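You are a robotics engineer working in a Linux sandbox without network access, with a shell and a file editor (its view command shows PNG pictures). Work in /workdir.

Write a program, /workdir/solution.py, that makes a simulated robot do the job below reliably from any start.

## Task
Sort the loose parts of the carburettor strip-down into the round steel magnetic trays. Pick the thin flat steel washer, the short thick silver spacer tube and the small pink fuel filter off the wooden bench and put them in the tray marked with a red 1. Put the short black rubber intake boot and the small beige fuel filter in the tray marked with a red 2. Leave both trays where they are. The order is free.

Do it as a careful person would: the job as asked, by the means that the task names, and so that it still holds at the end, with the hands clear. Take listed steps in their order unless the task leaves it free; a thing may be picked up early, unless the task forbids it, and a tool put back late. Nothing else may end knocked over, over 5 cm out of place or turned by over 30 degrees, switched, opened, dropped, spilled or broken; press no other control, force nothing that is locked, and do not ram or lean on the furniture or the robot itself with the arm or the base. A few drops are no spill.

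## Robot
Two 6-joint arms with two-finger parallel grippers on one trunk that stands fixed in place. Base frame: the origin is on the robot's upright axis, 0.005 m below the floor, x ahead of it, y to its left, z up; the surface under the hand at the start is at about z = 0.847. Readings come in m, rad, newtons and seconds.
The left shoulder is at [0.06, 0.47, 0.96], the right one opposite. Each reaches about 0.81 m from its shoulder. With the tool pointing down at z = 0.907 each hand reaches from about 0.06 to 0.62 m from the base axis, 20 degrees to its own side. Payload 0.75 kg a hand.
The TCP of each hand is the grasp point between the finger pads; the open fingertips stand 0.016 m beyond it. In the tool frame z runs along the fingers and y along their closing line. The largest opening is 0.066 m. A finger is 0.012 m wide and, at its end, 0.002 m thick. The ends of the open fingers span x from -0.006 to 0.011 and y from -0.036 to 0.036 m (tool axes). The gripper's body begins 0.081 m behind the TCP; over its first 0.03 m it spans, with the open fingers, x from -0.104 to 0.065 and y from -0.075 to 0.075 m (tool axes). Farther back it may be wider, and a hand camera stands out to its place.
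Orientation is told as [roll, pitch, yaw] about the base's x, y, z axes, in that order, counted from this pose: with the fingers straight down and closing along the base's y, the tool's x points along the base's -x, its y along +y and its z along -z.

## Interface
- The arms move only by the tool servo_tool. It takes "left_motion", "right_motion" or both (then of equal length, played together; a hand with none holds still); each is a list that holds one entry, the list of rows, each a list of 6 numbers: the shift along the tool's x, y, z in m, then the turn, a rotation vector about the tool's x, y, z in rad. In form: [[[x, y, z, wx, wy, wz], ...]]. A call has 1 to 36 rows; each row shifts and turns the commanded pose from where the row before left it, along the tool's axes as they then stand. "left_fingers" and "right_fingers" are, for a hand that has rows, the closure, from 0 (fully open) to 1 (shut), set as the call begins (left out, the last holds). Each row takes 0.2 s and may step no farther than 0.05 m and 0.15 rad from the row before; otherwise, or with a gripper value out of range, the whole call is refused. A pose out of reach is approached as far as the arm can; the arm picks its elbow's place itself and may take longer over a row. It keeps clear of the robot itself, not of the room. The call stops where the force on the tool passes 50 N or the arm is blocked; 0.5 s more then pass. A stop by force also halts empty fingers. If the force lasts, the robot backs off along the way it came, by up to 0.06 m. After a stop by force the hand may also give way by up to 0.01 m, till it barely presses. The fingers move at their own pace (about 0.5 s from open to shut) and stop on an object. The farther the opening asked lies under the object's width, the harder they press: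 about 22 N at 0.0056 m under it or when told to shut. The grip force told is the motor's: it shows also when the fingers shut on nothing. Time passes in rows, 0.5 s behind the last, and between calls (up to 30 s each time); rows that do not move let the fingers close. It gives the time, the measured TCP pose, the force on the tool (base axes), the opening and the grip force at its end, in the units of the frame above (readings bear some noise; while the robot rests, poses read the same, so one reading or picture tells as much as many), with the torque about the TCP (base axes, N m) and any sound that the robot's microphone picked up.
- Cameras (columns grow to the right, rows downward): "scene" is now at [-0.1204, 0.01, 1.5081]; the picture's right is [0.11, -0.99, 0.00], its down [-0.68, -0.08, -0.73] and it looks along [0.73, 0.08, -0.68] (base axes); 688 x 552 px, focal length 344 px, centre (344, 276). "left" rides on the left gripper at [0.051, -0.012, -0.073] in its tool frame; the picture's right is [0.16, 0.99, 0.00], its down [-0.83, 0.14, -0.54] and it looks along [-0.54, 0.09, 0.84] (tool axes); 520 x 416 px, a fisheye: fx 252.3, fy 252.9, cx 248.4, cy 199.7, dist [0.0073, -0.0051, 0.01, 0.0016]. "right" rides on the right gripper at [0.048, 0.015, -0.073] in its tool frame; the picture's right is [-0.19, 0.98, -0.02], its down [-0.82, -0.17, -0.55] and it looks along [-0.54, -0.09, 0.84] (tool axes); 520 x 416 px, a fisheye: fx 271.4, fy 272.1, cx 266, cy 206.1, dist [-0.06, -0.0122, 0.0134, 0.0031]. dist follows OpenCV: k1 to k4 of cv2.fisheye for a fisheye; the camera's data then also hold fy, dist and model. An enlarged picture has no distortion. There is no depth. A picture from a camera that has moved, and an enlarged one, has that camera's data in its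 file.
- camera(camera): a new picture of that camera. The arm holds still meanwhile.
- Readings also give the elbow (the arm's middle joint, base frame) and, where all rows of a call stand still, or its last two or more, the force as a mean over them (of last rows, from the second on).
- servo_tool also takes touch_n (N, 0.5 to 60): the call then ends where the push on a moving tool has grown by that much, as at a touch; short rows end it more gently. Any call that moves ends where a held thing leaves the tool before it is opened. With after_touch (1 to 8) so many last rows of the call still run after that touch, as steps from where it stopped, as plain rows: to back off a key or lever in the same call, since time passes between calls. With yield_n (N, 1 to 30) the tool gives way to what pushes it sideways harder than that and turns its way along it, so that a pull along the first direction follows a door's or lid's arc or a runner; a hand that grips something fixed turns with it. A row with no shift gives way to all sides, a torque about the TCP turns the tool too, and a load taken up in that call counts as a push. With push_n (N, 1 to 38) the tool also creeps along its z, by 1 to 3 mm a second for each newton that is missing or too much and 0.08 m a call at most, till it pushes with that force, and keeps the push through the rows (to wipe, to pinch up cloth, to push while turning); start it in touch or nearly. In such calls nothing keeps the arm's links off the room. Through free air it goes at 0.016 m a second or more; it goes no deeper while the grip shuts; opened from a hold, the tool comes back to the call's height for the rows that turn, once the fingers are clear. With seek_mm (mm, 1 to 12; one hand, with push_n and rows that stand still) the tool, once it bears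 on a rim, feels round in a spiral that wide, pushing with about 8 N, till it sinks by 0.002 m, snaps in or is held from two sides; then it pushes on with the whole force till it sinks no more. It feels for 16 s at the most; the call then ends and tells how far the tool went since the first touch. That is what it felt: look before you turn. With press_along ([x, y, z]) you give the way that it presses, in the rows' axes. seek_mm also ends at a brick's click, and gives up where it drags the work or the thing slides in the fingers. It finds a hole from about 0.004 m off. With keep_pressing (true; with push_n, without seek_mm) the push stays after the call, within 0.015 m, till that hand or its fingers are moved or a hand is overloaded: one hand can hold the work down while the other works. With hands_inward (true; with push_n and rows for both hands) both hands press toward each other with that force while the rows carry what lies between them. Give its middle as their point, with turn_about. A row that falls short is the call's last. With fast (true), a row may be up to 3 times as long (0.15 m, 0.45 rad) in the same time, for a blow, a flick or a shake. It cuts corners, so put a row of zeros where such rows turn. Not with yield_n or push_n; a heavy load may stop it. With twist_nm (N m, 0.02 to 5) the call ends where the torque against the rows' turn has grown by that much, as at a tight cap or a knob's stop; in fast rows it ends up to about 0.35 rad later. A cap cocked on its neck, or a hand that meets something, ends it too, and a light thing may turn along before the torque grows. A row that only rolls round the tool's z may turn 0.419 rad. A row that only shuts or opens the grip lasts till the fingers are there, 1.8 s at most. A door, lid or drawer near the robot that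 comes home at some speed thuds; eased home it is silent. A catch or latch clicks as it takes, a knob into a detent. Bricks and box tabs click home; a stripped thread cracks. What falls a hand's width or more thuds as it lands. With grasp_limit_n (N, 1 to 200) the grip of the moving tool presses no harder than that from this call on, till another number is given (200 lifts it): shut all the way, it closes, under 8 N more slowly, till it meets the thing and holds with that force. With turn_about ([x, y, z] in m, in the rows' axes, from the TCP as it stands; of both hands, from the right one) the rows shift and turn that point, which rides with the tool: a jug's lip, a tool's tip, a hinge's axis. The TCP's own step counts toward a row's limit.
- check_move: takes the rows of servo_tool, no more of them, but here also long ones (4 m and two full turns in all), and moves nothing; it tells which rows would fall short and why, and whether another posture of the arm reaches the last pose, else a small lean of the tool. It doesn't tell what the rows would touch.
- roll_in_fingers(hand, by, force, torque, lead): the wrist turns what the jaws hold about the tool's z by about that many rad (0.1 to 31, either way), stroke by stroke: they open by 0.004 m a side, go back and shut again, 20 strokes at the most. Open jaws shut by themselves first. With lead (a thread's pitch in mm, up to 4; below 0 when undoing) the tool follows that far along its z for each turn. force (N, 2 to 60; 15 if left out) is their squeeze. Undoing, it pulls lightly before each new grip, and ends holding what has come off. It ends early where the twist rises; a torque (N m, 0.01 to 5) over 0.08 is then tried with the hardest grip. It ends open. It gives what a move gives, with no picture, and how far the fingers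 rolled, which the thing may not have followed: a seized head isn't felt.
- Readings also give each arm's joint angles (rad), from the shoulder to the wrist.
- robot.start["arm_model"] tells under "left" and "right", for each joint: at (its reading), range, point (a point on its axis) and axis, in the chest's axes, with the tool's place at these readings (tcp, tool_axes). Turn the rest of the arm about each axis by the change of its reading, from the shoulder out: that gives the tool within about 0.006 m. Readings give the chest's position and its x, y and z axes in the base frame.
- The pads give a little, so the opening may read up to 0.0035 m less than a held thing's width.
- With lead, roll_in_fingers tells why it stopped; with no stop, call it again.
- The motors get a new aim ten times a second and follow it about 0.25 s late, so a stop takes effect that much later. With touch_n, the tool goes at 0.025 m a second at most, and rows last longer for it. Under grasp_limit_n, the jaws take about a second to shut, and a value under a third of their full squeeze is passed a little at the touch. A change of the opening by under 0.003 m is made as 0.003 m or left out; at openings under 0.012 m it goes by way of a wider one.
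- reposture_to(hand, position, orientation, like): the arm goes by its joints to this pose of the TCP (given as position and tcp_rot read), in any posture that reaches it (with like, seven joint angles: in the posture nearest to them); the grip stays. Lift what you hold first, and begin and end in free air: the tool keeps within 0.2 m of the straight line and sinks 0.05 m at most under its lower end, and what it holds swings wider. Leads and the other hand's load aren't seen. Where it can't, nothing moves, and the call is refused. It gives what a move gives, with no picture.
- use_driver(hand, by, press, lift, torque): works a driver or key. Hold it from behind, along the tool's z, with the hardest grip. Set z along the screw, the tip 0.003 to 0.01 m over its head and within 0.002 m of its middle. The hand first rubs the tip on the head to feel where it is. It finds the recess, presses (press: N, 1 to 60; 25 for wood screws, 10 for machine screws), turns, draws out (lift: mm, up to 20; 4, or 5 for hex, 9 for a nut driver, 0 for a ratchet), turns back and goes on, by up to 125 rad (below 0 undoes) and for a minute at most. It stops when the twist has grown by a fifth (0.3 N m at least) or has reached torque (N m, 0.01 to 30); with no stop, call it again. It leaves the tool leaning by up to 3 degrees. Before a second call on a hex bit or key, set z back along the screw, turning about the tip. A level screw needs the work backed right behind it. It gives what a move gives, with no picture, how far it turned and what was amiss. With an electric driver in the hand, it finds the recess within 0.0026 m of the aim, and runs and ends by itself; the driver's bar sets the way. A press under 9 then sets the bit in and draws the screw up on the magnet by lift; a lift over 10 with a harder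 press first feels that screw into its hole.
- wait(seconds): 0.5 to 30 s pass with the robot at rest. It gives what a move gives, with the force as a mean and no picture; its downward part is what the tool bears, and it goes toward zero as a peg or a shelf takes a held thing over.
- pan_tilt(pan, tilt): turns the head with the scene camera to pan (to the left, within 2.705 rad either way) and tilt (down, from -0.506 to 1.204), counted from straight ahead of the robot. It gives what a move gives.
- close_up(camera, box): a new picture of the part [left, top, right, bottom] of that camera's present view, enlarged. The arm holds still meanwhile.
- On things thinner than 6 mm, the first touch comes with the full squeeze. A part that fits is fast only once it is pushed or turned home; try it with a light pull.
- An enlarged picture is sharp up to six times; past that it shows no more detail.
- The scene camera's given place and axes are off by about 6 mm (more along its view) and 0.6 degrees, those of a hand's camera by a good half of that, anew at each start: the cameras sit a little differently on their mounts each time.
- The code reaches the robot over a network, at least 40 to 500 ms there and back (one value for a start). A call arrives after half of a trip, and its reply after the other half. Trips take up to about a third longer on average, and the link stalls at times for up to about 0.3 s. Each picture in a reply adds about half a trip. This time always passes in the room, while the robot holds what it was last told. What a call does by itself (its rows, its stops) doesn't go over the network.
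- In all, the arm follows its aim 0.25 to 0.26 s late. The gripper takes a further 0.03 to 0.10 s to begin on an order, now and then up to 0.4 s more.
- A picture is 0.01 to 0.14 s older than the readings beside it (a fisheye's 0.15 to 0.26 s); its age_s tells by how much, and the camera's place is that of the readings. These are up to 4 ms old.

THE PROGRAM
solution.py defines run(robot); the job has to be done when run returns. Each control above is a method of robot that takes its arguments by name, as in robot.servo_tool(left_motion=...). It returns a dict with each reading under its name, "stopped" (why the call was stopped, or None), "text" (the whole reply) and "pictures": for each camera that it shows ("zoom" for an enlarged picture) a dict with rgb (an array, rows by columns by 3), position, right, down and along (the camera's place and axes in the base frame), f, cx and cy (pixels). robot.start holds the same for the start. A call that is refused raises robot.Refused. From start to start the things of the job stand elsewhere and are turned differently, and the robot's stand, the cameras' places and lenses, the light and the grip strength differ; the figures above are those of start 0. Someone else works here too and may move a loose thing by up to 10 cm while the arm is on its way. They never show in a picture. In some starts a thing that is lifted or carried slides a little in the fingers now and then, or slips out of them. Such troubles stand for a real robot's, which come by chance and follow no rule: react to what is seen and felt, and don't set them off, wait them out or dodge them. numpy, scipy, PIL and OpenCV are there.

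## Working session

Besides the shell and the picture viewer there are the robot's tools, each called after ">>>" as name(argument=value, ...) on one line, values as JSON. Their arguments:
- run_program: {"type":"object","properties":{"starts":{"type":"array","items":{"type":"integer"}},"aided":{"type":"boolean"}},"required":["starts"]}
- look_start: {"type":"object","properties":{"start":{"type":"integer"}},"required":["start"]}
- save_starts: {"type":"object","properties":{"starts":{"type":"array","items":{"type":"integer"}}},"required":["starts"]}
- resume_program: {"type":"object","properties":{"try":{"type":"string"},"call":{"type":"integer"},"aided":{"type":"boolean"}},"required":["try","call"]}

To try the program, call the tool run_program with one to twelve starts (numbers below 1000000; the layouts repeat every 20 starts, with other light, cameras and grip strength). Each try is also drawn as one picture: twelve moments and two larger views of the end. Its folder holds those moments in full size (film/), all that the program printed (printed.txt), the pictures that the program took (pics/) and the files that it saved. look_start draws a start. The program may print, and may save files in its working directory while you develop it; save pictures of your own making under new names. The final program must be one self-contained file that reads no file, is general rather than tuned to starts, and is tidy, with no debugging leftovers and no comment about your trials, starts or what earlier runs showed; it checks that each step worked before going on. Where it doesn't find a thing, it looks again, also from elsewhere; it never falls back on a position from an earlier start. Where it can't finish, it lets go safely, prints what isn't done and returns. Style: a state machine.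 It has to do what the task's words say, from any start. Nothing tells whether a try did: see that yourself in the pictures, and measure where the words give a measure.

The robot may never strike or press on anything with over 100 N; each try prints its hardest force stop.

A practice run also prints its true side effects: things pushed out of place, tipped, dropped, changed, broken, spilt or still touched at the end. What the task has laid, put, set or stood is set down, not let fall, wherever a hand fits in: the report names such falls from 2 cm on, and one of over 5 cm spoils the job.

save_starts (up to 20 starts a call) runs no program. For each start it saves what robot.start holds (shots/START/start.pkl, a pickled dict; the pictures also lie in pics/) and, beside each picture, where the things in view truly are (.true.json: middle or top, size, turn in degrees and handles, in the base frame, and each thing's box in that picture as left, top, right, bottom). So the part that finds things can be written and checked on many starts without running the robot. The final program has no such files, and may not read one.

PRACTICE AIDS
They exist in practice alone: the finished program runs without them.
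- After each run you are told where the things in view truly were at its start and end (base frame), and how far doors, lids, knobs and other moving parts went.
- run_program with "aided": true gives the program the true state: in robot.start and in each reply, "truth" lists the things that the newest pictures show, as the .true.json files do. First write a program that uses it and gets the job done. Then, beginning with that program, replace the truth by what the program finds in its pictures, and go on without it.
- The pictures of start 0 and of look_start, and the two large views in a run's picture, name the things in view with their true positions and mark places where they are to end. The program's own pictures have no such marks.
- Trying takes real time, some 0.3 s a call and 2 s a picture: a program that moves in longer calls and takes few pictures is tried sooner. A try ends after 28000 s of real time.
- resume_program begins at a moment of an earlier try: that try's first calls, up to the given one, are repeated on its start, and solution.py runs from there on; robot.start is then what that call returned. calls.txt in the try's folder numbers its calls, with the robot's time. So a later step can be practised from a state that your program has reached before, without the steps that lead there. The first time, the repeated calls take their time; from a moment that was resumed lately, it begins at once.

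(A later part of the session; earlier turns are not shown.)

```bash
cd /workdir && cat src/10_base.py src/20_bench.py
```

```text
"""Sorts the loose parts of a carburettor into the magnetic trays marked 1 and 2.

The scene camera maps the bench and finds the trays, their digits and the parts. A hand finds its true pose on
that map from the wood's grain, looks closely at a part, takes it, carries it low and sets it down in its tray.
The state machine, Job, is at the end of the file; each of its steps is checked by sight or by feel.
"""

from collections import Counter
from contextlib import suppress
from dataclasses import dataclass, replace
from enum import Enum, auto
from functools import cached_property
from itertools import combinations, product

import cv2
import numpy as np
from scipy import ndimage
from scipy.optimize import least_squares, minimize
from scipy.spatial.transform import Rotation

HANDS = ("left", "right")
UP = np.array([0.0, 0.0, 1.0])
FINGERS_DOWN = np.diag([-1.0, 1.0, -1.0])
MAX_OPENING = 0.066


def about_z(angle):
    c, s = np.cos(angle), np.sin(angle)
    return np.array([[c, -s, 0], [s, c, 0], [0, 0, 1]])


def turned_by(rotation_vector):
    return Rotation.from_rotvec(rotation_vector).as_matrix()


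def rotation_vector(matrix):
    return Rotation.from_matrix(matrix).as_rotvec()


def heading(angle):
    return np.stack([np.cos(angle), np.sin(angle)], axis=-1)


def bearing(vector):
    return np.arctan2(vector[1], vector[0])


def wrapped(angle, period=2 * np.pi):
    return (angle + period / 2) % period - period / 2


def distance(a, b):
    """The distance in plan between points."""
    return np.linalg.norm(np.asarray(a)[..., :2] - np.asarray(b)[..., :2], axis=-1)


@dataclass(frozen=True, eq=False)
class Pose:
    """Where a hand's TCP is; the columns of axes are the tool's axes."""

    position: np.ndarray
    axes: np.ndarray

    @property
    def pitch(self):
        """How far the fingers lean from straight down."""
        return np.arccos(np.clip(-self.axes[2, 2], -1, 1))

    @property
    def closing(self):
        """The bearing of the line along which the fingers close."""
        return bearing(self.axes[:, 1])

    def moved(self, by):
        return Pose(self.position + by, self.axes)

    def at_height(self, z):
        return Pose(np.append(self.position[:2], z), self.axes)

    def place(self, points):
        return self.position + np.asarray(points) @ self.axes.T


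class View:
    """A picture without distortion and the pose of the camera that took it."""

    def __init__(self, rgb, lens, axes, position, valid=None):
        self.rgb, self.lens, self.axes, self.position = rgb, lens, axes, position
        self.valid = np.ones(rgb.shape[:2], np.uint8) if valid is None else valid

    @classmethod
    def of(cls, picture):
        f = picture["f"]
        lens = np.array([[f, 0, picture["cx"] - 0.5], [0, f, picture["cy"] - 0.5], [0, 0, 1]])
        axes = Rotation.from_matrix([picture[k] for k in ("right", "down", "along")]).as_matrix()
        return cls(np.ascontiguousarray(picture["rgb"], np.uint8), lens, axes, np.array(picture["position"], float))

    def remove_cast(self, tint):
        gains = np.exp([-tint[0], 0, -tint[1]] + np.sum(tint) / 3).astype(np.float32)
        self.rgb = np.clip((self.rgb + np.float32(12)) * gains - 12, 0, 255).astype(np.uint8)

    def depth(self, points):
        return (np.asarray(points) - self.position) @ self.axes[2]

    def project(self, points):
        seen = (np.asarray(points) - self.position) @ (self.lens @ self.axes).T
        return seen[..., :2] / np.maximum(seen[..., 2:], 1e-3)

    def rays(self, pixels):
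        pixels = np.asarray(pixels, float)
        full = np.concatenate([pixels, np.ones_like(pixels[..., :1])], axis=-1)
        return full @ np.linalg.inv(self.lens @ self.axes).T

    def at_height(self, pixels, z):
        rays = self.rays(pixels)
        return self.position + rays * (z - self.position[2]) / np.minimum(rays[..., 2:], -1e-3)


def blur(image, sigma):
    return cv2.GaussianBlur(image, (0, 0), sigma)


def masked_blur(image, mask, sigma):
    weight = mask.astype(np.float32)
    return blur(image * weight[..., None], sigma) / (blur(weight, sigma)[..., None] + 1e-6)


def colours(rgb):
    """Log brightness, log red over green and log blue over green."""
    red, green, blue = np.moveaxis(np.log(np.asarray(rgb, np.float32) + 12), -1, 0)
    return np.stack([(red + green + blue) / 3, red - green, blue - green], axis=-1)


def filled_hulls(shape, clouds, margin):
    """A mask of the convex hulls of these clouds of pixels, widened by margin."""
    mask = np.zeros(shape, np.uint8)
    for cloud in clouds:
        hull = cv2.convexHull(np.int32(np.rint(np.clip(cloud, -1e4, 1e4))))
        cv2.fillConvexPoly(mask, hull, 1)
        cv2.polylines(mask, [hull], True, 1, int(2 * margin) + 1)
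    return mask > 0


class Plan:
    """A view redrawn from straight above, true to scale at height z."""

    def __init__(self, view, centre, half, z, cell):
        self.view, self.z, self.cell, self.corner = view, z, cell, np.asarray(centre[:2]) - half
        size = int(2 * half / cell)
        steps = np.arange(size) * cell
        self.points = np.dstack([*np.meshgrid(self.corner[0] + steps, self.corner[1] + steps), np.full((size, size), z)])
        pixels = view.project(self.points).astype(np.float32)
        pixels[view.depth(self.points) < 0.01] = -1
        pixels_per_cell = cell * view.lens[0, 0] / np.linalg.norm(np.append(centre[:2], z) - view.position)
        self.rgb = cv2.remap(blur(view.rgb, 0.4 * pixels_per_cell), pixels, None, cv2.INTER_LINEAR)
        self.valid = cv2.erode(cv2.remap(view.valid, pixels, None, cv2.INTER_NEAREST), np.ones((5, 5), np.uint8)) > 0
        self.colour = colours(self.rgb)

    def place(self, cells):
        return self.corner + self.cell * np.asarray(cells)

    def cells(self, points):
        return (np.asarray(points)[..., :2] - self.corner) / self.cell

    def cells_behind(self, points):
        return self.cells(self.view.at_height(self.view.project(points), self.z))

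    def covered_by(self, things, margin):
        return filled_hulls(self.valid.shape, [self.cells_behind(thing.hull()) for thing in things], margin / self.cell)

    @cached_property
    def against_wood(self):
        """How grey (0 wood, 1 neutral), how bright and how red each cell is beside the wood around it."""
        tint = self.colour[..., 1:]
        warm = self.valid & (tint[..., 0] - tint[..., 1] > 0.2) & (self.rgb[..., 0] > 60)
        usual = np.median(tint[warm], axis=0) if warm.any() else np.array([0.2, -0.3])
        woody = warm & (tint @ usual > 0.55 * usual @ usual)
        small = max(2, int(len(woody) * self.cell / 0.008))
        sums = [cv2.resize(blur(cv2.resize(layer, (small, small), interpolation=cv2.INTER_AREA), 4), woody.shape)
                for layer in (self.colour * woody[..., None], woody.astype(np.float32))]
        wood = (sums[0] + 1e-3 * np.append(5, usual).astype(np.float32)) / (sums[1][..., None] + 1e-3)
        strength = np.maximum(np.linalg.norm(wood[..., 1:], axis=-1), 0.05)
        grey = 1 - (tint * wood[..., 1:]).sum(axis=-1) / strength ** 2
        red = (tint[..., 1] * wood[..., 1] - tint[..., 0] * wood[..., 2]) / strength
        return grey, self.colour[..., 0] - wood[..., 0], red

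    def not_wood(self):
        grey, bright, red = self.against_wood
        return self.valid & ((blur(grey, 1) > 0.75) | (bright > 0.33) | (bright < -0.7) | (np.abs(red) > 0.22))

    def grain(self):
        """The fine pattern of the bare wood, and where there is bare wood."""
        grey, bright, _ = self.against_wood
        bare = self.valid & (blur(grey, 1.5) < 0.75) & (np.abs(bright) < 0.5)
        bare = cv2.erode(bare.astype(np.uint8), np.ones((5, 5), np.uint8)) > 0
        logs = np.log(self.rgb.astype(np.float32) + 30)
        return (masked_blur(logs, bare, 1.0) - masked_blur(logs, bare, 5)) * bare[..., None], bare


def match_grain(scene, view, z, cell, slack):
    """Pairs of bench points: where view's pose puts a patch of wood, and where the scene camera sees it."""
    height = view.position[2] - z
    centre = view.position[:2] + 0.5 * max(height, 0.12) * view.axes[2, :2]
    reach, side = int(slack / cell) + 2, 14
    half = np.clip(1.3 * height, 0.13, 0.3) + reach * cell
    ours, theirs = Plan(view, centre, half, z, cell), Plan(scene, centre, half, z, cell)
    (patches, bare), (field, known) = ours.grain(), theirs.grain()
    here, there = [], []
    spots = range(reach + side, len(bare) - reach - side, side)
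    for row in spots:
        for col in spots:
            box = np.s_[row - side:row + side, col - side:col + side]
            if bare[box].mean() < 0.85 or not known[box].any():
                continue
            window = field[row - side - reach:row + side + reach, col - side - reach:col + side + reach]
            fit = cv2.matchTemplate(window, patches[box], cv2.TM_CCORR_NORMED)
            _, best, _, (x, y) = cv2.minMaxLoc(fit)
            if 0.45 < best < 0.999 and 0 < min(x, y) and max(x, y) < 2 * reach:
                before, after = fit[[y, y - 1], [x - 1, x]], fit[[y, y + 1], [x + 1, x]]
                between = 0.5 * (before - after) / np.minimum(before + after - 2 * best, -1e-6)
                here.append((col - 0.5, row - 0.5))
                there.append(between + here[-1] + (x - reach, y - reach))
    if len(here) < 8:
        return np.zeros((0, 2)), np.zeros((0, 2))
    _, agree = cv2.findHomography(np.float32(here), np.float32(there), cv2.RANSAC, 2.0)
    agree = agree.ravel() > 0
    return ours.place(here)[agree], ours.place(there)[agree]


def pose_from_pairs(view, z, here, there):
    """The view with the pose that brings the pairs together. The scene's map may be slightly stretched."""
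    rays = np.column_stack([here, np.full(len(here), z)]) - view.position
    spread = there - there.mean(axis=0)
    noise = 0.0002 + 0.001 * np.linalg.norm(rays, axis=1, keepdims=True)
    doubt = np.array([0.1, 0.1, 0.1, 0.04, 0.04, 0.04, 0.01, 0.01])

    def misfit(change):
        turn, shift, (a, b) = np.split(change * doubt, [3, 6])
        eye, turned = view.position + shift, rays @ turned_by(turn).T
        hits = eye[:2] + turned[:, :2] * (z - eye[2]) / turned[:, 2:]
        return np.append((hits - there - spread @ [[a, b], [b, -a]]) / noise, change)

    change = least_squares(misfit, np.zeros(8), loss="soft_l1").x * doubt
    return View(view.rgb, view.lens, view.axes @ turned_by(change[:3]).T, view.position + change[3:6], view.valid)


def localise(scene, view, z, slack):
    """A hand's view with its true pose over the bench, found from the wood's grain; None if that fails."""
    height = view.position[2] - z
    fine = max(0.0007, height / 220)
    for cell, search, needed in ((2 * fine, slack, 10), (fine, 8 * fine, 18), (fine, 2 * fine, 18)):
        here, there = match_grain(scene, view, z, cell, search)
        if len(here) < needed:
            return None
        view = pose_from_pairs(view, z, here, there)
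    return view


def cast_against(scene, view, z):
    """The tint that a hand's view has beyond the scene camera's, from the wood that both see."""
    ours, theirs = (Plan(each, view.position, 0.25, z, 0.004) for each in (view, scene))
    both = ours.grain()[1] & theirs.grain()[1]
    return np.median((ours.colour - theirs.colour)[both, 1:], axis=0) if both.any() else np.zeros(2)
```

```bash
cd /workdir && cat src/30_things.py src/35_find.py
```

```text
@dataclass(frozen=True)
class Kind:
    """A round part at its usual size: a body with a bore or a spigot at each end, its look, and its tray.

    The tint is counted from bare steel and the shades from the wood around the part. The slopes are those
    of its axis when it lies on its side.
    """

    tray: str
    length: float
    radius: float
    tint: tuple
    shades: tuple
    stances: tuple
    bore: float = 0.0
    spigot: float = 0.0
    slopes: tuple = (0.0,)


UPRIGHT, LYING = True, False
TRAYS = ("1", "2")
SPIGOT_RADIUS = 0.003
KINDS = {
    "washer": Kind("1", 0.0016, 0.009, (0.0, -0.06), (-0.7, 0.9), (UPRIGHT,), bore=0.0033),
    "pink filter": Kind("1", 0.0275, 0.0108, (0.44, -0.03), (-0.1, 1.0), (LYING,), spigot=0.011),
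    "spacer": Kind("1", 0.0333, 0.0118, (-0.01, 0.0), (0.0, 1.1), (LYING, UPRIGHT), bore=0.0055),
    "beige filter": Kind("2", 0.0275, 0.0108, (0.06, -0.2), (0.15, 1.3), (LYING,), spigot=0.011),
    "boot": Kind("2", 0.0375, 0.0193, (0.045, -0.055), (-1.8, 0.0), (UPRIGHT, LYING), bore=0.0135,
                 slopes=(-0.24, -0.12, 0.0, 0.12, 0.24)),
}


def arc(centre, first, second, radius, count, span=2 * np.pi):
    """Points on a circle, and the step from each to the next."""
    angles = ((np.arange(count) + 0.5) * span / count)[:, None]
    points = centre + radius * (np.cos(angles) * first + np.sin(angles) * second)
    return points, radius * span / count * (np.cos(angles) * second - np.sin(angles) * first)


def line(start, end, count):
    """Points on a straight edge, and the step from each to the next."""
    step = (np.asarray(end) - start) / count
    return start + (np.arange(count)[:, None] + 0.5) * step, np.tile(step, (count, 1))


def joined(edges):
    return tuple(np.concatenate(column) for column in zip(*edges))


@dataclass(frozen=True, eq=False)
class Part:
    name: str
    xy: np.ndarray
    base: float
    upright: bool
    yaw: float = 0.0
    slope: float = 0.0
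    size: float = 1.0
    score: float = 0.0

    @property
    def radius(self):
        return self.size * KINDS[self.name].radius

    @property
    def length(self):
        return self.size * KINDS[self.name].length

    @property
    def spigot(self):
        return self.size * KINDS[self.name].spigot

    @property
    def height(self):
        return self.length if self.upright else 2 * self.radius

    @property
    def centre(self):
        return np.append(self.xy, self.base + self.height / 2)

    @property
    def axis(self):
        return UP if self.upright else np.append(np.cos(self.slope) * heading(self.yaw), np.sin(self.slope))

    @property
    def flat(self):
        return self.height < 0.004

    def hull(self):
        """Points all over the part's surface."""
        first = np.append(heading(self.yaw + np.pi / 2), 0)
        rings = [(along * self.length, self.radius) for along in np.linspace(-0.5, 0.5, 5)]
        rings += [(way * (self.length / 2 + self.spigot), SPIGOT_RADIUS) for way in (-1, 1)]
        return np.concatenate([arc(self.centre + along * self.axis, first, np.cross(self.axis, first), radius, 18)[0]
                               for along, radius in rings])

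    def top_over(self, points):
        """The height of the part's top over these points in plan; zero beside it."""
        along, across = np.abs(np.moveaxis((points[..., :2] - self.xy) @ about_z(self.yaw)[:2, :2], -1, 0))
        if self.upright:
            return (self.base + self.height) * (np.hypot(along, across) < self.radius)
        radius = np.select([along < self.length / 2, along < self.length / 2 + self.spigot], [self.radius, SPIGOT_RADIUS])
        return (self.centre[2] + np.sqrt(np.abs(radius ** 2 - across ** 2))) * (across < radius)

    def outline(self, eye):
        """The edges that show from eye."""
        centre, half, radius = self.centre, self.length / 2, self.radius
        axis = self.axis if self.axis @ (eye - centre) > 0 else -self.axis
        beyond = axis @ (eye - centre) - half
        toward = eye - centre - (beyond + half) * axis
        aside = np.linalg.norm(toward)
        toward /= aside
        side = np.cross(axis, toward)
        near, far = centre + half * axis, centre - half * axis
        bore = self.size * KINDS[self.name].bore
        if self.flat:
            return joined([arc(centre, side, toward, radius, 32), arc(centre, side, toward, bore, 12)])
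        edges = [arc(near, side, toward, radius, 24, 2 * np.pi if beyond > 0 else np.pi),
                 arc(far, side, toward, radius, 12, np.pi)]
        if bore and beyond > 0.25 * aside:
            edges.append(arc(near, side, toward, bore, 16))
        for way in (side, -side):
            edges.append(line(near + radius * way, far + radius * way, 10))
            if self.spigot:
                hidden = np.clip(radius * beyond / aside, 0, self.spigot)
                for root, out, start in ((near, axis, 0), (far, -axis, hidden)):
                    root = root + SPIGOT_RADIUS * way
                    edges.append(line(root + start * out, root + self.spigot * out, 4))
        return joined(edges)


@dataclass(frozen=True, eq=False)
class Tray:
    xy: np.ndarray
    base: float
    size: float = 1.0
    depth: float = 0.0235
    score: float = 0.0

    @property
    def radius(self):
        return 0.074 * self.size

    @property
    def floor(self):
        return self.base + 0.0115 * self.size

    @property
    def centre(self):
        return np.append(self.xy, self.floor + self.depth * self.size)

    def holds(self, xy):
        return distance(self.xy, xy) < 0.9 * self.radius

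    def hull(self):
        x, y, _ = np.eye(3)
        rings = ((self.centre[2], 1), (self.floor, 0.85), (self.base, 0.6))
        return np.concatenate([arc(np.append(self.xy, z), x, y, share * self.radius, 32)[0] for z, share in rings])

    def top_over(self, points):
        return np.interp(distance(points, self.xy) / self.radius, [0.7, 0.92, 1.02],
                         [self.floor, self.centre[2], self.centre[2]], right=0)

    def outline(self, eye):
        """The rim and the ring pressed into the floor."""
        x, y, _ = np.eye(3)
        return joined([arc(self.centre, x, y, self.radius, 64),
                       arc(np.append(self.xy, self.floor), x, y, 0.515 * self.radius, 40)])


class Edges:
    """The edges in the part of a view around a point, seen square on."""

    def __init__(self, view, centre, half, cell, gain=1):
        along = centre - view.position
        distance = np.linalg.norm(along)
        along = along / distance
        right = np.cross(view.axes[1], along)
        right /= np.linalg.norm(right)
        axes = np.array([right, np.cross(along, right), along])
        middle = int(half / cell)
        lens = np.array([[distance / cell, 0, middle], [0, distance / cell, middle], [0, 0, 1]])
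        warp = lens @ axes @ np.linalg.inv(view.lens @ view.axes)
        size = (2 * middle + 1,) * 2
        rgb = cv2.warpPerspective(view.rgb, warp, size, flags=cv2.INTER_CUBIC)
        valid = cv2.erode(cv2.warpPerspective(view.valid, warp, size, flags=cv2.INTER_NEAREST), np.ones((7, 7), np.uint8))
        self.view, self.cell = View(rgb, lens, axes, view.position, valid), cell
        down, across = np.gradient(blur(colours(rgb), 0.8) * np.float32(gain), axis=(0, 1))
        self.tensor = np.stack([(a * b).sum(axis=-1) * valid for a, b in ((across, across), (across, down), (down, down))])

    @staticmethod
    def strength(tensor, direction):
        """From 0 to 1: how clear an edge there is that runs in this direction."""
        xx, xy, yy = tensor
        c, s = np.cos(direction), np.sin(direction)
        along = c * c * xx + 2 * c * s * xy + s * s * yy
        contrast = np.maximum(np.sqrt(np.maximum(xx + yy - 5 * along, 0)) - 0.008, 0)
        return contrast / (contrast + 0.025)

    def trace(self, thing):
        points, steps = thing.outline(self.view.position)
        pixels = self.view.project(points)
        steps = self.view.project(points + steps / 2) - self.view.project(points - steps / 2)
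        lengths = np.linalg.norm(steps, axis=1)
        return pixels, np.arctan2(steps[:, 1], steps[:, 0]), lengths / lengths.sum()

    def support(self, thing):
        """The share of a thing's outline that lies on edges."""
        pixels, directions, weights = self.trace(thing)
        return weights @ self.strength([sample(layer, pixels) for layer in self.tensor], directions)

    def search(self, variants, slack):
        """The best few of these variants of a thing, each slid by up to slack to where it fits."""
        maps = np.stack([blur(cv2.dilate(self.strength(self.tensor, k * np.pi / 12), np.ones((3, 3))), 1) for k in range(12)])
        shifts = 2 * np.arange(-int(slack / self.cell / 2), int(slack / self.cell / 2) + 1)
        last, found = maps.shape[1] - 1, []
        for thing in variants:
            pixels, directions, weights = self.trace(thing)
            x, y = np.rint(pixels).astype(int).T[:, :, None, None]
            layer = np.rint(directions * 12 / np.pi).astype(int)[:, None, None] % 12
            scores = np.tensordot(weights, maps[layer, np.clip(y + shifts[:, None], 0, last), np.clip(x + shifts, 0, last)], 1)
            row, col = np.unravel_index(scores.argmax(), scores.shape)
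            pixel = self.view.project(thing.centre) + (shifts[col], shifts[row])
            found.append(replace(thing, xy=self.view.at_height(pixel, thing.centre[2])[:2], score=scores.max()))
        return sorted(found, key=lambda thing: -thing.score)[:3]

    def refine(self, thing, **steps):
        """The thing with its place and the named measures adjusted to the edges."""
        def changed(by):
            measures = {name: getattr(thing, name) + step * amount for (name, step), amount in zip(steps.items(), by[2:])}
            return replace(thing, xy=thing.xy + 2 * self.cell * by[:2], **measures)

        def cost(by):
            trial = changed(by)
            return 3 * max(0, abs(trial.size - thing.size) - 0.05) - self.support(trial)

        count = 2 + len(steps)
        best = minimize(cost, np.zeros(count), method="Nelder-Mead",
                        options={"initial_simplex": np.eye(count + 1, count, -1), "xatol": 0.05, "fatol": 0.002})
        return replace(changed(best.x), score=-best.fun)


def sample(image, pixels):
    return ndimage.map_coordinates(image, [pixels[..., 1], pixels[..., 0]], order=1)


def best_of(things):
    return max(things, key=lambda thing: thing.score, default=None)


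def fit_part(view, guess, slack, gain):
    """The pose near guess in which the part's outline suits the view best."""
    edges = Edges(view, guess.centre, slack + 0.04, 0.0005, gain)
    turns = [(0.0, 0.0)] if guess.upright else product(np.radians(np.arange(0, 180, 9)), KINDS[guess.name].slopes)
    variants = [replace(guess, yaw=yaw, slope=slope) for yaw, slope in turns]
    steps = {"size": 0.04} if guess.upright else {"size": 0.04, "yaw": 0.08}
    return best_of(edges.refine(part, **steps) for part in edges.search(variants, slack))


def fit_tray(view, guess, slack, sizes):
    edges = Edges(view, guess.centre, slack + 0.11, 0.0008)
    variants = [replace(guess, size=size) for size in sizes]
    return best_of(edges.refine(tray, size=0.015, depth=0.002) for tray in edges.search(variants, slack))


def body_colour(view, part):
    """The median colour of the side of a part that faces up and to the camera."""
    toward = view.position - part.centre
    toward = toward / np.linalg.norm(toward) + UP
    toward -= part.axis * (toward @ part.axis)
    toward /= np.linalg.norm(toward)
    side = np.cross(part.axis, toward)
    if part.upright:
        wall = (part.radius + part.size * KINDS[part.name].bore) / 2
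        points = arc(part.centre + UP * part.height / 2, side, toward, wall, 24)[0]
    else:
        ring = arc(part.centre, side, toward, part.radius, 11, np.pi)[0][3:8]
        points = np.concatenate([ring + part.axis * part.length * along for along in np.linspace(-0.25, 0.25, 5)])
    pixels = view.project(points)
    return np.median(colours(np.stack([sample(view.rgb[..., k], pixels) for k in range(3)], axis=-1)), axis=0)


def peaks(image, spacing, least):
    """The cells (column, row) of an image's local maxima, highest first."""
    rows, cols = np.nonzero((image == ndimage.maximum_filter(image, 2 * spacing + 1)) & (image > least))
    kept = []
    for k in np.argsort(-image[rows, cols]):
        if all(np.hypot(cols[k] - col, rows[k] - row) > spacing for col, row in kept):
            kept.append((cols[k], rows[k]))
    return kept


SURE, FAINT = 0.48, 0.33
STEEL_ON_STEEL = (1, 1.5, 5.5)
DIGIT_STROKES = {
    "1": [(-2.9, 5.8), (2, 8.3), (-1.1, -7.3), (-5.1, -7.3), (2.7, -7.3)],
    "2": [(-4.2, 4.8), (-3.3, 7.2), (0, 8.4), (3, 7.2), (3.5, 4.2), (1.6, 0.5), (-5.8, -7.3), (2.9, -7)],
    "3": [(-3, 6.5), (0, 8.5), (3.5, 7), (3, 3.5), (-1, 1), (3, -1), (3, -5), (-1, -8), (-5, -6.5)],
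    "4": [(1, -8), (3.5, 8), (-6, -3), (5, -3)],
}


def read_digit(view, tray):
    """The red digit on a tray's floor, or None. The strokes are in mm."""
    plan = Plan(view, tray.xy, 0.05, tray.floor, 0.0007)
    red = plan.colour[..., 1] + plan.colour[..., 2] / 2
    red = np.clip(red - np.median(red), 0, None) * plan.valid
    painted = cv2.matchTemplate(red ** 2, np.ones((40, 40), np.float32), cv2.TM_CCORR) > 2
    matches = []
    for digit, stroke in DIGIT_STROKES.items():
        for angle in np.radians(np.arange(0, 360, 8)):
            corners = 20 + stroke @ about_z(angle)[:2, :2] * 0.001 * tray.size / plan.cell
            drawn = cv2.polylines(np.zeros((160, 160), np.float32), [np.int32(4 * corners)], False, 1, 15)
            drawn = blur(cv2.resize(drawn, (40, 40), interpolation=cv2.INTER_AREA), 1)
            matches.append((np.max(cv2.matchTemplate(red, drawn, cv2.TM_CCOEFF_NORMED) * painted), digit))
    fit, digit = max(matches)
    return digit if fit > 0.84 else None


def ring_mean(image, cell, inner, outer):
    """The mean over the ring between these radii about each cell."""
    reach = int(outer / cell) + 1
    radius = np.hypot(*np.mgrid[-reach:reach + 1, -reach:reach + 1]) * cell
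    ring = (inner <= radius) & (radius <= outer)
    return cv2.filter2D(image.astype(np.float32), -1, ring / ring.sum())


def find_trays(view, centre, half, z):
    """The round steel trays on the bench around centre."""
    plan = Plan(view, centre, half, z + 0.025, 0.004)
    grey = np.clip(plan.against_wood[0], 0, 1) * plan.valid
    steel = ring_mean(grey, plan.cell, 0, 0.06) - ring_mean(grey, plan.cell, 0.085, 0.105)
    trays = [fit_tray(view, Tray(plan.place(cell), z), 0.025, np.linspace(0.85, 1.15, 11)) for cell in peaks(steel, 15, 0.4)]
    return [tray for tray in trays if tray.score > 0.6]


def colour_misfit(kind, tint, shade, gloom=0.0):
    """About 1 where a colour stops looking like this kind of part, which a shadow may darken by gloom."""
    allowed = 0.11 + 0.3 * np.abs(kind.tint)
    darkest, lightest = kind.shades
    off_shade = shade - np.clip(shade, darkest - gloom, lightest)
    return np.sum(((tint - kind.tint) / allowed) ** 2, axis=-1) + (off_shade / 0.12) ** 2


def convincing(parts):
    """The best of these candidates if it is good enough, else None."""
    part = best_of(parts)
    return part if part and part.score > SURE else None


def likeliest(parts):
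    return sorted((part for part in parts if part.score > FAINT), key=lambda part: -part.score)[:3]


class Clutter:
    """The other things on the bench, each taken to be a few times as tall as it is wide."""

    def __init__(self, plan, known):
        edges = np.linalg.norm(np.gradient(plan.colour, axis=(0, 1)), axis=(0, 3)) > 0.11
        self.plan, self.mask = plan, plan.not_wood() | edges & plan.valid
        self.leave_out(known)

    def leave_out(self, things):
        mask = self.mask & ~self.plan.covered_by(things, 0.008)
        self.mask = ndimage.binary_opening(ndimage.binary_closing(mask, np.ones((7, 7))), np.ones((4, 4)))
        width = 2 * self.plan.cell * ndimage.maximum_filter(ndimage.distance_transform_edt(self.mask), 15)
        self.height = np.minimum(2 * width, 0.2) * ndimage.binary_dilation(self.mask, iterations=2)

    def is_bare(self, point):
        return sample(np.float32(self.plan.valid & ~self.mask), self.plan.cells_behind([point]))[0] > 0.5

    def intrusion(self, points):
        """How deep these points may lie in it. One before bare wood, as the scene camera looks, does not."""
        depth = self.plan.z + sample(self.height, self.plan.cells(points)) - np.maximum(points[:, 2], self.plan.z)
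        return np.max(depth * (sample(self.height, self.plan.cells_behind(points)) > 0), initial=0)


class Bench:
    """What is known of the bench, on the map that the scene camera's picture gives of it."""

    def __init__(self, scene, z, shoulders):
        self.scene, self.z, self.shoulders = scene, z, shoulders
        self.middle = scene.position[:2] + 0.7 * heading(bearing(scene.axes[2]))
        self.trays, self.parts, self.clutter = {}, {}, None
        self.doubtful, self.refuted = [], []
        self.cost_of_touching = 0.25

    @property
    def size(self):
        return np.median([tray.size for tray in self.trays.values()] or [1.0])

    def is_sorted(self, name):
        tray = self.trays.get(KINDS[name].tray)
        return name in self.parts and tray is not None and tray.holds(self.parts[name].xy)

    def note_trays(self, view, centre, half):
        """Enters the trays in view. A known one goes by where it stood before, since parts may cover its digit."""
        for tray in find_trays(view, centre, half, self.z):
            former = [digit for digit, known in self.trays.items() if distance(known.xy, tray.xy) < 0.11]
            digit = former[0] if former else read_digit(view, tray)
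            if former or digit and digit not in self.trays:
                self.trays[digit] = tray

    def note_scene(self, scene):
        """Takes a new survey as the map."""
        self.scene, self.doubtful = scene, []
        self.note_trays(scene, self.middle, 0.7)
        floors = [Plan(scene, tray.xy, 0.04, tray.floor, 0.002).colour for tray in self.trays.values()]
        if floors:
            scene.remove_cast(np.median(floors, axis=(0, 1, 2))[1:])
        plan = Plan(scene, self.middle, 0.65, self.z, 0.0015)
        for name in KINDS:
            self.note_part(plan, name)
        self.clutter = Clutter(plan, [*self.trays.values(), *self.parts.values()])

    def note_part(self, plan, name):
        """Enters a part from a survey. This sees poorly into trays: a part has left one only if it shows on once bare wood."""
        known = self.parts.pop(name, None)
        if known and known.base > self.z:
            part = convincing(each for each in self.candidates_on_wood(plan, name) if self.clutter.is_bare(each.centre)) or known
        else:
            part = known and self.confirm(plan.view, known)
        if not part:
            candidates = likeliest(self.candidates_on_wood(plan, name))
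            part = convincing(candidates)
            self.doubtful += [] if part else candidates
        if part:
            self.parts[name] = part

    def refute(self, name):
        """Notes that a part is not where it was thought to be."""
        self.refuted.append(self.parts.pop(name))

    def allow_touching(self):
        """As a last resort, takes what looks like a part for one even if it lies against something else."""
        self.cost_of_touching, self.refuted = 0.1, []

    def rescale(self, factor, point, to):
        """Scales the whole map about a point and moves that point to another."""
        def mapped(place):
            return (to + factor * (np.resize(place, 3) - point))[:len(place)]

        self.z = mapped([0, 0, self.z])[2]
        for things in (self.trays, self.parts):
            for key, thing in things.items():
                things[key] = replace(thing, xy=mapped(thing.xy), base=mapped([0, 0, thing.base])[2], size=factor * thing.size)
        plan = self.clutter.plan
        plan.corner, plan.cell, plan.z = mapped(plan.corner), factor * plan.cell, self.z
        self.scene.position = mapped(self.scene.position)

    def rate(self, view, guess, slack):
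        """The part fitted near guess, scored by its outline, its colour and by not belonging to something larger."""
        on_steel = guess.base > self.z
        part = fit_part(view, replace(guess, size=self.size), slack, STEEL_ON_STEEL if on_steel and guess.flat else 1)
        around = Plan(view, part.xy, 0.06, part.base, 0.0012)
        own = around.covered_by([part], 0)
        if not (own & around.valid).any():
            return replace(part, score=0)
        shade, *tint = body_colour(view, part)
        gloom = 0.3 * (view is not self.scene) + 0.4 * on_steel
        misfit = colour_misfit(KINDS[part.name], np.array(tint), shade - np.median(around.colour[around.valid, 0]), gloom)
        known = [*self.trays.values(), *(other for other in self.parts.values() if other.name != part.name)]
        foreign = around.not_wood() & ~around.covered_by(known, 0.004)
        attached = ndimage.binary_propagation(own, mask=own | foreign) & ~around.covered_by([part], 0.004)
        return replace(part, score=part.score - 0.1 * misfit - self.cost_of_touching * min(1, 3 * attached.sum() / own.sum()))

    def confirm(self, view, part):
        """The part as view shows it at about this place, or None. A faint outline will do just where a clear one lay."""
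        seen = self.rate(view, part, 0.012)
        unmoved = distance(seen.xy, part.xy) < 0.004 and (part.upright or abs(wrapped(seen.yaw - part.yaw, np.pi)) < 0.2)
        if unmoved and seen.score > FAINT and not part.flat:
            seen = replace(seen, score=max(seen.score, part.score))
        return convincing([seen])

    def bulky_besides(self, name):
        return [part for part in self.parts.values() if part.name != name and not part.flat]

    def may_be(self, part):
        """False where another part lies, or where a hand has twice looked for this one in vain."""
        taken = any(distance(other.xy, part.xy) < 0.015 for other in self.bulky_besides(part.name))
        return not taken and sum(other.name == part.name and distance(other.xy, part.xy) < 0.01 for other in self.refuted) < 2

    def candidates_on_wood(self, plan, name):
        """The part fitted at each patch within reach that has its colour and about its size."""
        kind = KINDS[name]
        alike = np.exp(-colour_misfit(kind, blur(plan.colour, 1)[..., 1:], blur(plan.against_wood[1], 1))) * plan.valid
        beyond = np.hypot(kind.radius, kind.length / 2) + np.array([0.003, 0.011])
        patches = ring_mean(alike, plan.cell, 0, kind.radius) - ring_mean(np.maximum(alike, plan.not_wood()), plan.cell, *beyond)
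        patches *= np.min([distance(plan.points, shoulder) for shoulder in self.shoulders], axis=0) < 0.85
        patches *= ~plan.covered_by([*self.trays.values(), *self.bulky_besides(name)], 0.002)
        for (col, row), upright in product(peaks(patches, 8, 0.12)[:24 // len(kind.stances)], kind.stances):
            guess = Part(name, np.zeros(2), self.z, upright)
            xy = plan.view.at_height(plan.view.project(plan.points[row, col]), guess.centre[2])[:2]
            part = self.rate(plan.view, replace(guess, xy=xy), 0.004 + kind.length / 2)
            if self.may_be(part):
                yield part

    def candidates_in(self, tray, view, name):
        spots = tray.xy + np.vstack([[0, 0], 0.034 * heading(np.arange(8) * np.pi / 4)])
        for xy, upright in product(spots, KINDS[name].stances):
            part = self.rate(view, Part(name, xy, tray.floor, upright), 0.018)
            if distance(part.xy, tray.xy) < 0.8 * tray.radius and self.may_be(part):
                yield part
```

```bash
cd /workdir && cat src/40_arm.py src/50_survey.py
```

```text
FINGERTIP = np.array([0.0025, 0.0, 0.016])
WRIST_SPAN = 0.601
FINGER = np.array([FINGERTIP + [x * (0.005 + 0.33 * depth), y * min(0.002 + 0.43 * depth, 0.03), -depth]
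                   for depth, x, y in product((0, 0.004, 0.008, 0.013, 0.02, 0.03, 0.04, 0.055, 0.075), (-1, 0, 1), (0, 1))])
HAND_BODY = np.array([*product((-0.03, 0, 0.03), np.linspace(-0.078, 0.078, 11), [-0.077]),
                      *product((0.045, 0.063), np.linspace(-0.03, 0.03, 5), (-0.066, -0.085, -0.11)),
                      *product((-0.115, -0.09, -0.065), (-0.03, 0, 0.03), [-0.098]),
                      *product((-0.045, 0.045), (-0.04, 0, 0.04), (-0.15, -0.2))])
WIDE_BOX = (-0.85, -0.68, 0.85, 0.28)
FINGER_BOX = (-0.52, -0.42, 0.52, 0.32)
NOTHING = np.zeros((0, 3))


def finger_points(opening):
    """Points on each of the two fingers, in the tool frame."""
    return [(FINGER + [0, opening / 2, 0]) * [1, side, 1] for side in (-1, 1)]


def finger_edges(opening):
    """The outline of both fingertips as the hand's camera sees it, in the tool frame."""
    edges = []
    for side in (-1, 1):
        near, far = (FINGERTIP + [x, side * opening / 2, 0] for x in (0.005, -0.005))
        outer = near + [0, side * 0.0019, 0]
        for start, end in ((outer + [0.0037, side * 0.0077, -0.018], outer), (near, far),
                           (far, far + [-0.0087, side * 0.0024, -0.025])):
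            points, steps = line(start, end, 14)
            edges.append((points[2:-2], side * steps[2:-2]))
    return joined(edges)


def fit_mount(view, opening):
    """A hand's view with the pose in the tool frame that suits the fingers' outline, and the share that fits."""
    points, steps = finger_edges(opening)
    light = blur(colours(view.rgb)[..., 0], 1.0)
    along = view.project(points + steps) - view.project(points)
    outward = along[:, ::-1] * [-1, 1] / np.linalg.norm(along, axis=1, keepdims=True)
    shifts = np.stack(np.meshgrid(*[np.linspace(-0.012, 0.012, 25)] * 3), axis=-1).reshape(-1, 1, 3)
    pixels = view.project(points - shifts)
    contrast = np.clip(sample(light, pixels + 4 * outward) - sample(light, pixels - 4 * outward), -0.4, 0.4)
    doubt = np.repeat([0.004, 0.005], 3)
    change = np.append(shifts[contrast.mean(axis=1).argmax(), 0], np.zeros(3)) / doubt

    def changed(by):
        shift, turn = np.split(by * doubt, 2)
        return View(view.rgb, view.lens, view.axes @ turned_by(turn).T, view.position + shift)

    for reach in (6, 4, 4):
        across = changed(change).project(points) + np.linspace(-reach, reach, 81)[:, None, None] * outward
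        rise = sample(np.exp(light), across + outward) - sample(np.exp(light), across - outward)
        found = across[rise.argmax(axis=0), np.arange(len(points))]
        fit = least_squares(lambda by: np.append(((changed(by).project(points) - found) * outward).sum(axis=1), by),
                            change, loss="soft_l1")
        change = fit.x
    return changed(change), np.mean(np.abs(fit.fun[:-6]) < 1)


class Arm:
    """One arm: its readings, the pose it was last told, and how far its hand truly lies from the readings."""

    def __init__(self, robot, name):
        self.robot, self.name = robot, name
        self.side = 1 if name == "left" else -1
        model = robot.start["arm_model"][name]
        joints = np.array(model["point"])
        self.shoulder = robot.start["chest position"] + joints[1]
        self.upper, self.fore, self.hand = np.linalg.norm(np.diff([*joints[1::2], model["tcp"]], axis=0), axis=1)
        self.note(robot.start)
        self.aim, self.aim_known = self.read, True
        self.shift, self.turn = np.zeros(3), np.eye(3)
        self.camera = robot.start["pictures"][name]
        eye = View.of(self.camera)
        self.mount = (eye.axes @ self.read.axes, (eye.position - self.read.position) @ self.read.axes)
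        self.mount_fit = 0.0
        self.cast = np.zeros(2)
        self.load, self.slipped, self.sag = NOTHING, False, 0.035

    def note(self, reply):
        axes = Rotation.from_euler("xyz", reply[f"{self.name}_tcp_rot"]).as_matrix() @ FINGERS_DOWN
        self.read = Pose(np.array(reply[f"{self.name}_position"]), axes)
        self.opening = reply[f"{self.name}_grip_width"]
        self.borne = reply[f"{self.name}_force"][2]
        self.joints = list(reply[f"{self.name}_joint angles"])

    @property
    def pose(self):
        """Where the hand truly is, on the scene camera's map."""
        return Pose(self.read.position + self.shift, self.turn @ self.read.axes)

    def reading_for(self, pose):
        return Pose(pose.position - self.shift, self.turn.T @ pose.axes)

    def wrist(self, pose):
        return pose.position - self.hand * pose.axes[:, 2]

    def elbow(self, pose):
        along = self.wrist(pose) - self.shoulder
        span = np.linalg.norm(along)
        along /= span
        across = UP - along * along[2]
        ahead = min(self.upper, (span ** 2 + self.upper ** 2 - self.fore ** 2) / (2 * span))
        return self.shoulder + ahead * along + np.sqrt(self.upper ** 2 - ahead ** 2) * across / np.linalg.norm(across)

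    def to_polar(self, pose):
        """The wrist's bearing and distance from the shoulder, the TCP's height, and the hand's lean and twist."""
        wrist = self.wrist(pose) - self.shoulder
        local = about_z(-bearing(wrist)) @ pose.axes @ FINGERS_DOWN
        lean = np.cross(UP, local[:, 2])
        lean *= np.arccos(np.clip(local[2, 2], -1, 1)) / max(np.linalg.norm(lean), 1e-9)
        twist = bearing((turned_by(-lean) @ local)[:, 0])
        return np.array([bearing(wrist), np.hypot(*wrist[:2]), pose.position[2], *lean[:2], twist])

    def from_polar(self, azimuth, radius, z, lean_x=0.0, lean_y=0.0, twist=0.0):
        """The pose with these polar measures, drawn in as far as the arm's length asks."""
        axes = about_z(azimuth) @ turned_by([lean_x, lean_y, 0]) @ about_z(twist) @ FINGERS_DOWN
        rise = z - self.hand * axes[2, 2] - self.shoulder[2]
        radius = min(radius, np.sqrt(WRIST_SPAN ** 2 - rise ** 2))
        return Pose(np.append(self.shoulder[:2] + radius * heading(azimuth) + self.hand * axes[:2, 2], z), axes)

    def path(self, poses, step):
        """Poses a step apart at most that swing about the shoulder through these."""
        path = poses[:1]
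        for pose in poses[1:]:
            start, end = self.to_polar(path[-1]), self.to_polar(pose)
            coarse = [self.from_polar(*polar) for polar in np.linspace(start, end, 7)]
            strides = np.linalg.norm(rows_along(coarse).reshape(-1, 2, 3), axis=-1) / [step, min(5 * step, 0.13)]
            count = int(6 * strides.max()) + 1
            path += [self.from_polar(*polar) for polar in np.linspace(start, end, count + 1)[1:]]
        return path

    def follow(self, aims, step=0.03, opening=None, **options):
        """Leads the aim through these poses. Returns why the arm stopped short of the last, or None."""
        if opening is not None:
            options[f"{self.name}_fingers"] = float(np.clip(1 - opening / MAX_OPENING, 0, 1))
        path = self.path([self.aim, *aims], step)
        for first in range(0, len(path) - 1, 36):
            part = path[first:first + 37]
            reply = self.robot.servo_tool(**{f"{self.name}_motion": [rows_along(part).tolist()]}, **options)
            self.note(reply)
            self.aim = part[-1]
            self.slipped |= "left the tool" in reply["text"]
            short = "out of reach" in reply["text"]
            self.aim_known &= not (short or reply["stopped"])
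            if reply["stopped"] or short and (np.abs(rows_along([self.read, self.aim])) > np.repeat([0.03, 0.1], 3)).any():
                self.aim = self.read
                return reply["stopped"] or "the arm fell short"
            self.sag = np.clip(self.aim.position[2] - self.read.position[2], self.sag, 0.06)
        return None

    def go(self, *poses, **options):
        """Takes the hand through these true poses, to within its sag."""
        return self.follow([self.reading_for(pose) for pose in poses], **options)

    def lag(self):
        """The shift and the turn by which the hand trails its aim."""
        return np.append(np.clip(self.aim.position - self.read.position, -0.018, 0.05),
                         np.clip(rotation_vector(self.aim.axes @ self.read.axes.T), -0.07, 0.07))

    def steer(self, pose, lag, **options):
        """Aims past a true pose nearby by this lag, which makes up for the hand's sag."""
        goal = self.reading_for(pose)
        aim = Pose(goal.position + lag[:3], turned_by(lag[3:]) @ goal.axes)
        return self.follow([aim, aim], **options)

    def glide(self, poses):
        """Steers along these true poses. Tells whether nothing stopped the hand.

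        A joint that turns back sticks at first, so the strides grow only while hand and elbow keep their heights.
        """
        ahead, stride, lag = self.path(poses, 0.002), 0, self.lag()
        for _ in range(len(ahead) + 12):
            lag[2], droop = self.lag()[2], self.elbow(self.aim) - self.elbow(self.read)
            if self.steer(ahead[0], lag, step=0.025):
                return False
            off = abs(self.pose.position[2] - ahead[0].position[2])
            if off < 0.006 and len(ahead) == 1:
                break
            sticks = off > 0.0025 or abs(self.elbow(self.aim) - self.elbow(self.read) - droop)[2] > 0.002
            stride = 0 if off > 0.008 else 1 if sticks else min(stride + 1, 12)
            ahead = ahead[stride:] or ahead[-1:]
        return True

    def is_at(self, pose, near, level=0.2):
        shift, turn = rows_along([self.pose, pose]).reshape(2, 3)
        return np.linalg.norm(shift) < near and abs(turn[0]) < level

    def settle(self, pose, **options):
        """Brings the hand to a true pose in free air. Tells whether it got near."""
        for _ in range(6):
            self.steer(pose, self.lag(), step=0.015, **options)
            if self.is_at(pose, 0.003, 0.008):
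                break
        return self.is_at(pose, 0.012)

    def lower(self, pose):
        """Eases the hand down to a true pose, or until something bears it. Returns how far above it stays."""
        above = np.inf
        for _ in range(10):
            stopped = self.steer(pose, self.lag(), step=0.005)
            before, above = above, self.pose.position[2] - pose.position[2]
            if stopped or above < 0.0015 or (self.borne > 9 and before - above < 0.001):
                break
        return above

    def bear_down(self, force=2, level=False):
        """Lets the hand sink until it rests lightly on what is below; with level, on both fingertips."""
        roll = 0
        for _ in range(6):
            before = self.read.position[2]
            aim = Pose(self.aim.position, self.aim.axes @ turned_by([roll, 0, 0]))
            self.follow([aim] * 8, push_n=force, press_along=(-UP @ aim.axes).tolist())
            sunk, roll = before - self.read.position[2], level * self.pose.axes[2, 1]
            self.aim, self.aim_known = self.aim.moved(-sunk * UP), False
            if sunk < 0.001 and abs(roll) < 0.007:
                break

    def rise(self, z):
        """Lifts the hand into free air. If a stop or a push has left the aim in doubt, it is set anew there."""
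        self.follow([self.aim.at_height(max(self.aim.position[2], z - self.shift[2]))], step=0.012)
        if not self.aim_known:
            orientation = Rotation.from_matrix(self.aim.axes @ FINGERS_DOWN).as_euler("xyz")
            with suppress(self.robot.Refused):
                self.note(self.robot.reposture_to(hand=self.name, position=self.aim.position.tolist(),
                                                  orientation=orientation.tolist(), like=self.joints))
                self.aim_known = True

    def park(self, aim):
        """Rises, drawing the hand in, and swings round to a high aim."""
        azimuth, radius, z, *_ = self.to_polar(self.aim)
        top = aim.position[2]
        self.follow([self.aim.at_height(min(z + 0.05, top)), self.from_polar(azimuth, min(radius, 0.33), top), aim])

    def rest(self, rows=2, **options):
        return self.follow([self.aim] * rows, **options)

    def photograph(self, box):
        """An enlarged picture of this box (in rad) of the hand's camera, with its pose in the tool frame."""
        height, width = self.camera["rgb"].shape[:2]
        corners = np.reshape(box, (2, 2)) * self.camera["f"] + [self.camera["cx"], self.camera["cy"]]
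        corners = np.clip(corners, 0, [width, height]).astype(int)
        view = View.of(self.robot.close_up(camera=self.name, box=corners.ravel().tolist())["pictures"]["zoom"])
        return View(view.rgb, view.lens, *self.mount)

    def calibrate(self):
        """Finds how the camera truly sits on the hand, from where it sees the empty fingers."""
        if self.mount_fit < 0.85:
            self.rest(3, opening=0.04)
            view, fit = fit_mount(self.photograph(FINGER_BOX), self.opening)
            if fit > max(self.mount_fit, 0.6):
                self.mount, self.mount_fit = (view.axes, view.position), fit

    def look(self, box=WIDE_BOX):
        """What the hand's camera sees past the fingers and their load, with its pose on the map."""
        view, pose = self.photograph(box), self.pose
        view.remove_cast(self.cast)
        clouds = [view.project(points) for points in (*finger_points(self.opening), self.load) if len(points)]
        fingers = filled_hulls(view.valid.shape, clouds, 0.015 * view.lens[0, 0])
        return View(view.rgb, view.lens, view.axes @ pose.axes.T, pose.place(view.position), np.uint8(~fingers))

    def look_at(self, point, half=0.045):
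        """An enlarged look at what lies within half of a point."""
        ray = self.mount[0] @ ((point - self.pose.position) @ self.pose.axes - self.mount[1])
        angles = np.clip(heading(bearing(ray)) * np.arctan2(np.hypot(*ray[:2]), ray[2]), [-0.8, -0.6], [0.8, 0.6])
        spread = np.clip(half / np.linalg.norm(ray), 0.17, 0.6)
        return self.look([*(angles - spread), *(angles + spread)])

    def correct(self, view):
        """Takes this as the true pose of the hand's camera."""
        axes = view.axes.T @ self.mount[0]
        self.turn = axes @ self.read.axes.T
        self.shift = view.position - axes @ self.mount[1] - self.read.position


def rows_along(path):
    """The steps from each pose to the next, in the tool's axes."""
    return np.array([np.append((b.position - a.position) @ a.axes, rotation_vector(a.axes.T @ b.axes))
                     for a, b in zip(path, path[1:])])


def hidden_by(arm, pose, eye, rays):
    """Which of these rays from eye meet the arm when its hand is at pose."""
    elbow, wrist = arm.elbow(pose), arm.wrist(pose)
    balls = [(arm.shoulder - 0.1 * UP, 0.11), (pose.place([0, 0, -0.11]), 0.135), (pose.place([0, 0, -0.02]), 0.08)]
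    balls += zip(np.linspace(arm.shoulder, elbow, 8), np.linspace(0.06, 0.1, 8))
    balls += zip(np.linspace(elbow, wrist, 8), [0.065] * 8)
    rays = rays / np.linalg.norm(rays, axis=-1, keepdims=True)
    return np.any([rays @ (centre - eye) > np.sqrt(max((centre - eye) @ (centre - eye) - radius ** 2, 0))
                   for centre, radius in balls], axis=0)


class Survey:
    """A sharp picture of the bench, pieced together from enlargements while the arms keep out of the way."""

    def __init__(self, robot, arms, picture):
        self.robot, self.arms = robot, arms
        self.overview = View.of(picture)
        height, width = self.overview.valid.shape
        self.pixels = np.dstack(np.meshgrid(np.arange(width), np.arange(height)))
        self.rays = self.overview.rays(self.pixels)
        self.zoom = min(6, round(1500 / picture["f"]))
        lens = self.overview.lens * [[self.zoom], [self.zoom], [1]]
        lens[:2, 2] += (self.zoom - 1) / 2
        self.seen = np.zeros((height, width), bool)
        self.view = View(self.enlarged(self.overview.rgb), lens, self.overview.axes, self.overview.position)

    def enlarged(self, image):
        return image.repeat(self.zoom, axis=0).repeat(self.zoom, axis=1)

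    def interest(self, heights, breadth):
        """How much each pixel matters: the bench within reach does, most of all straight ahead of the head."""
        facing = bearing(self.overview.axes[2])
        weight = 0
        for z in heights:
            ground = self.overview.at_height(self.pixels, z)
            reach = np.min([distance(ground, arm.shoulder) for arm in self.arms], axis=0)
            ahead, aside = np.moveaxis((ground - self.overview.position) @ about_z(facing)[:, :2], -1, 0)
            wanted = (0.2 < reach) & (reach < 0.82) & (ahead > 0.3) & (np.abs(aside) < 1.8 * breadth)
            weight = weight + wanted * ahead ** 2 * np.exp(-0.5 * (aside / breadth) ** 2)
        return weight / max(weight.sum(), 1e-9)

    def parking(self, arm, wanted, z):
        """The pose at height z in which an arm hides least of what is wanted."""
        poses = [arm.from_polar(azimuth, 0.28, z) for azimuth in arm.side * np.arange(0, 1.7, 0.4)]
        behind = bearing(arm.shoulder - self.overview.position)
        if abs(behind - bearing(self.overview.axes[2])) < 0.75:
            poses += [arm.from_polar(behind + way * 1.45, 0.42, z, lean_y=-0.2) for way in (-arm.side, arm.side)]
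        hidden = [16 * wanted[::4, ::4][hidden_by(arm, pose, self.overview.position, self.rays[::4, ::4])].sum() for pose in poses]
        return poses[np.argmin(hidden + 0.002 * np.arange(len(poses)))]

    def clear_of(self, poses):
        return ~np.any([hidden_by(arm, pose, self.overview.position, self.rays) for arm, pose in zip(self.arms, poses)], axis=0)

    def take(self, interest, z, enough):
        """Goes on, with the hands at height z, until another posture would show less than enough more."""
        for _ in range(4):
            wanted = interest * ~self.seen
            poses = [self.parking(arm, wanted, z) for arm in self.arms]
            if wanted[self.clear_of(poses)].sum() < enough:
                break
            for arm, pose in zip(self.arms, poses):
                arm.park(pose)
            self.add_tiles(wanted, enough / 4)
        self.view.valid = self.enlarged(self.seen).astype(np.uint8)
        return self.view

    def add_tiles(self, wanted, least):
        clear = self.clear_of([arm.read for arm in self.arms])
        whole = self.robot.camera(camera="scene")["pictures"]["scene"]["rgb"]
        wanted = wanted * clear
        height, width = np.array(clear.shape) // self.zoom
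        while wanted.sum() > least:
            top = min(np.searchsorted(wanted.sum(axis=1).cumsum(), least / 2), clear.shape[0] - height)
            band = wanted[top:top + height].sum(axis=0).cumsum()
            left = min(np.searchsorted(band, min(least, band[-1]) / 4), clear.shape[1] - width)
            box = np.s_[top:top + height, left:left + width]
            if wanted[box].sum() > least:
                corners = [int(edge) for edge in (left, top, left + width, top + height)]
                tile = View.of(self.robot.close_up(camera="scene", box=corners)["pictures"]["zoom"])
                self.paste(tile, box, whole[box], clear[box] & ~self.seen[box])
            wanted[:top] = wanted[top:top + height, :left + width] = 0

    def paste(self, tile, box, reference, new):
        """Lays the new part of a tile into the picture, as bright as the same box of the whole view."""
        large = tuple(slice(self.zoom * span.start, self.zoom * span.stop) for span in box)
        warp = (self.view.lens @ np.linalg.inv(tile.lens))[:2] - [[0, 0, large[1].start], [0, 0, large[0].start]]
        mask = self.enlarged(new)
        rgb = cv2.warpAffine(tile.rgb, warp, mask.shape[::-1], flags=cv2.INTER_CUBIC, borderMode=cv2.BORDER_REPLICATE)
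        small = cv2.resize(rgb, new.shape[::-1], interpolation=cv2.INTER_AREA)
        gain = np.median((reference + 1.0) / (small + 1.0), axis=(0, 1))
        self.view.rgb[large][mask] = np.clip(rgb[mask] * gain, 0, 255)
        self.seen[box] |= new


def bench_height(scene, arm):
    """The height at which the scene camera's map of the wood puts the hand as high as it is read; or None."""
    view, eye = arm.look(), scene.position[2]
    z = max(np.arange(0.76, 1.07, 0.03), key=lambda z: len(match_grain(scene, view, z, 0.003, 0.075)[0]))
    for _ in range(4):
        found = localise(scene, view, z, 0.075)
        if found is None:
            return None
        arm.correct(found)
        if abs(arm.shift[2]) < 0.003:
            break
        z = eye - (eye - z) * (eye - arm.read.position[2]) / (eye - arm.pose.position[2])
    return z
```

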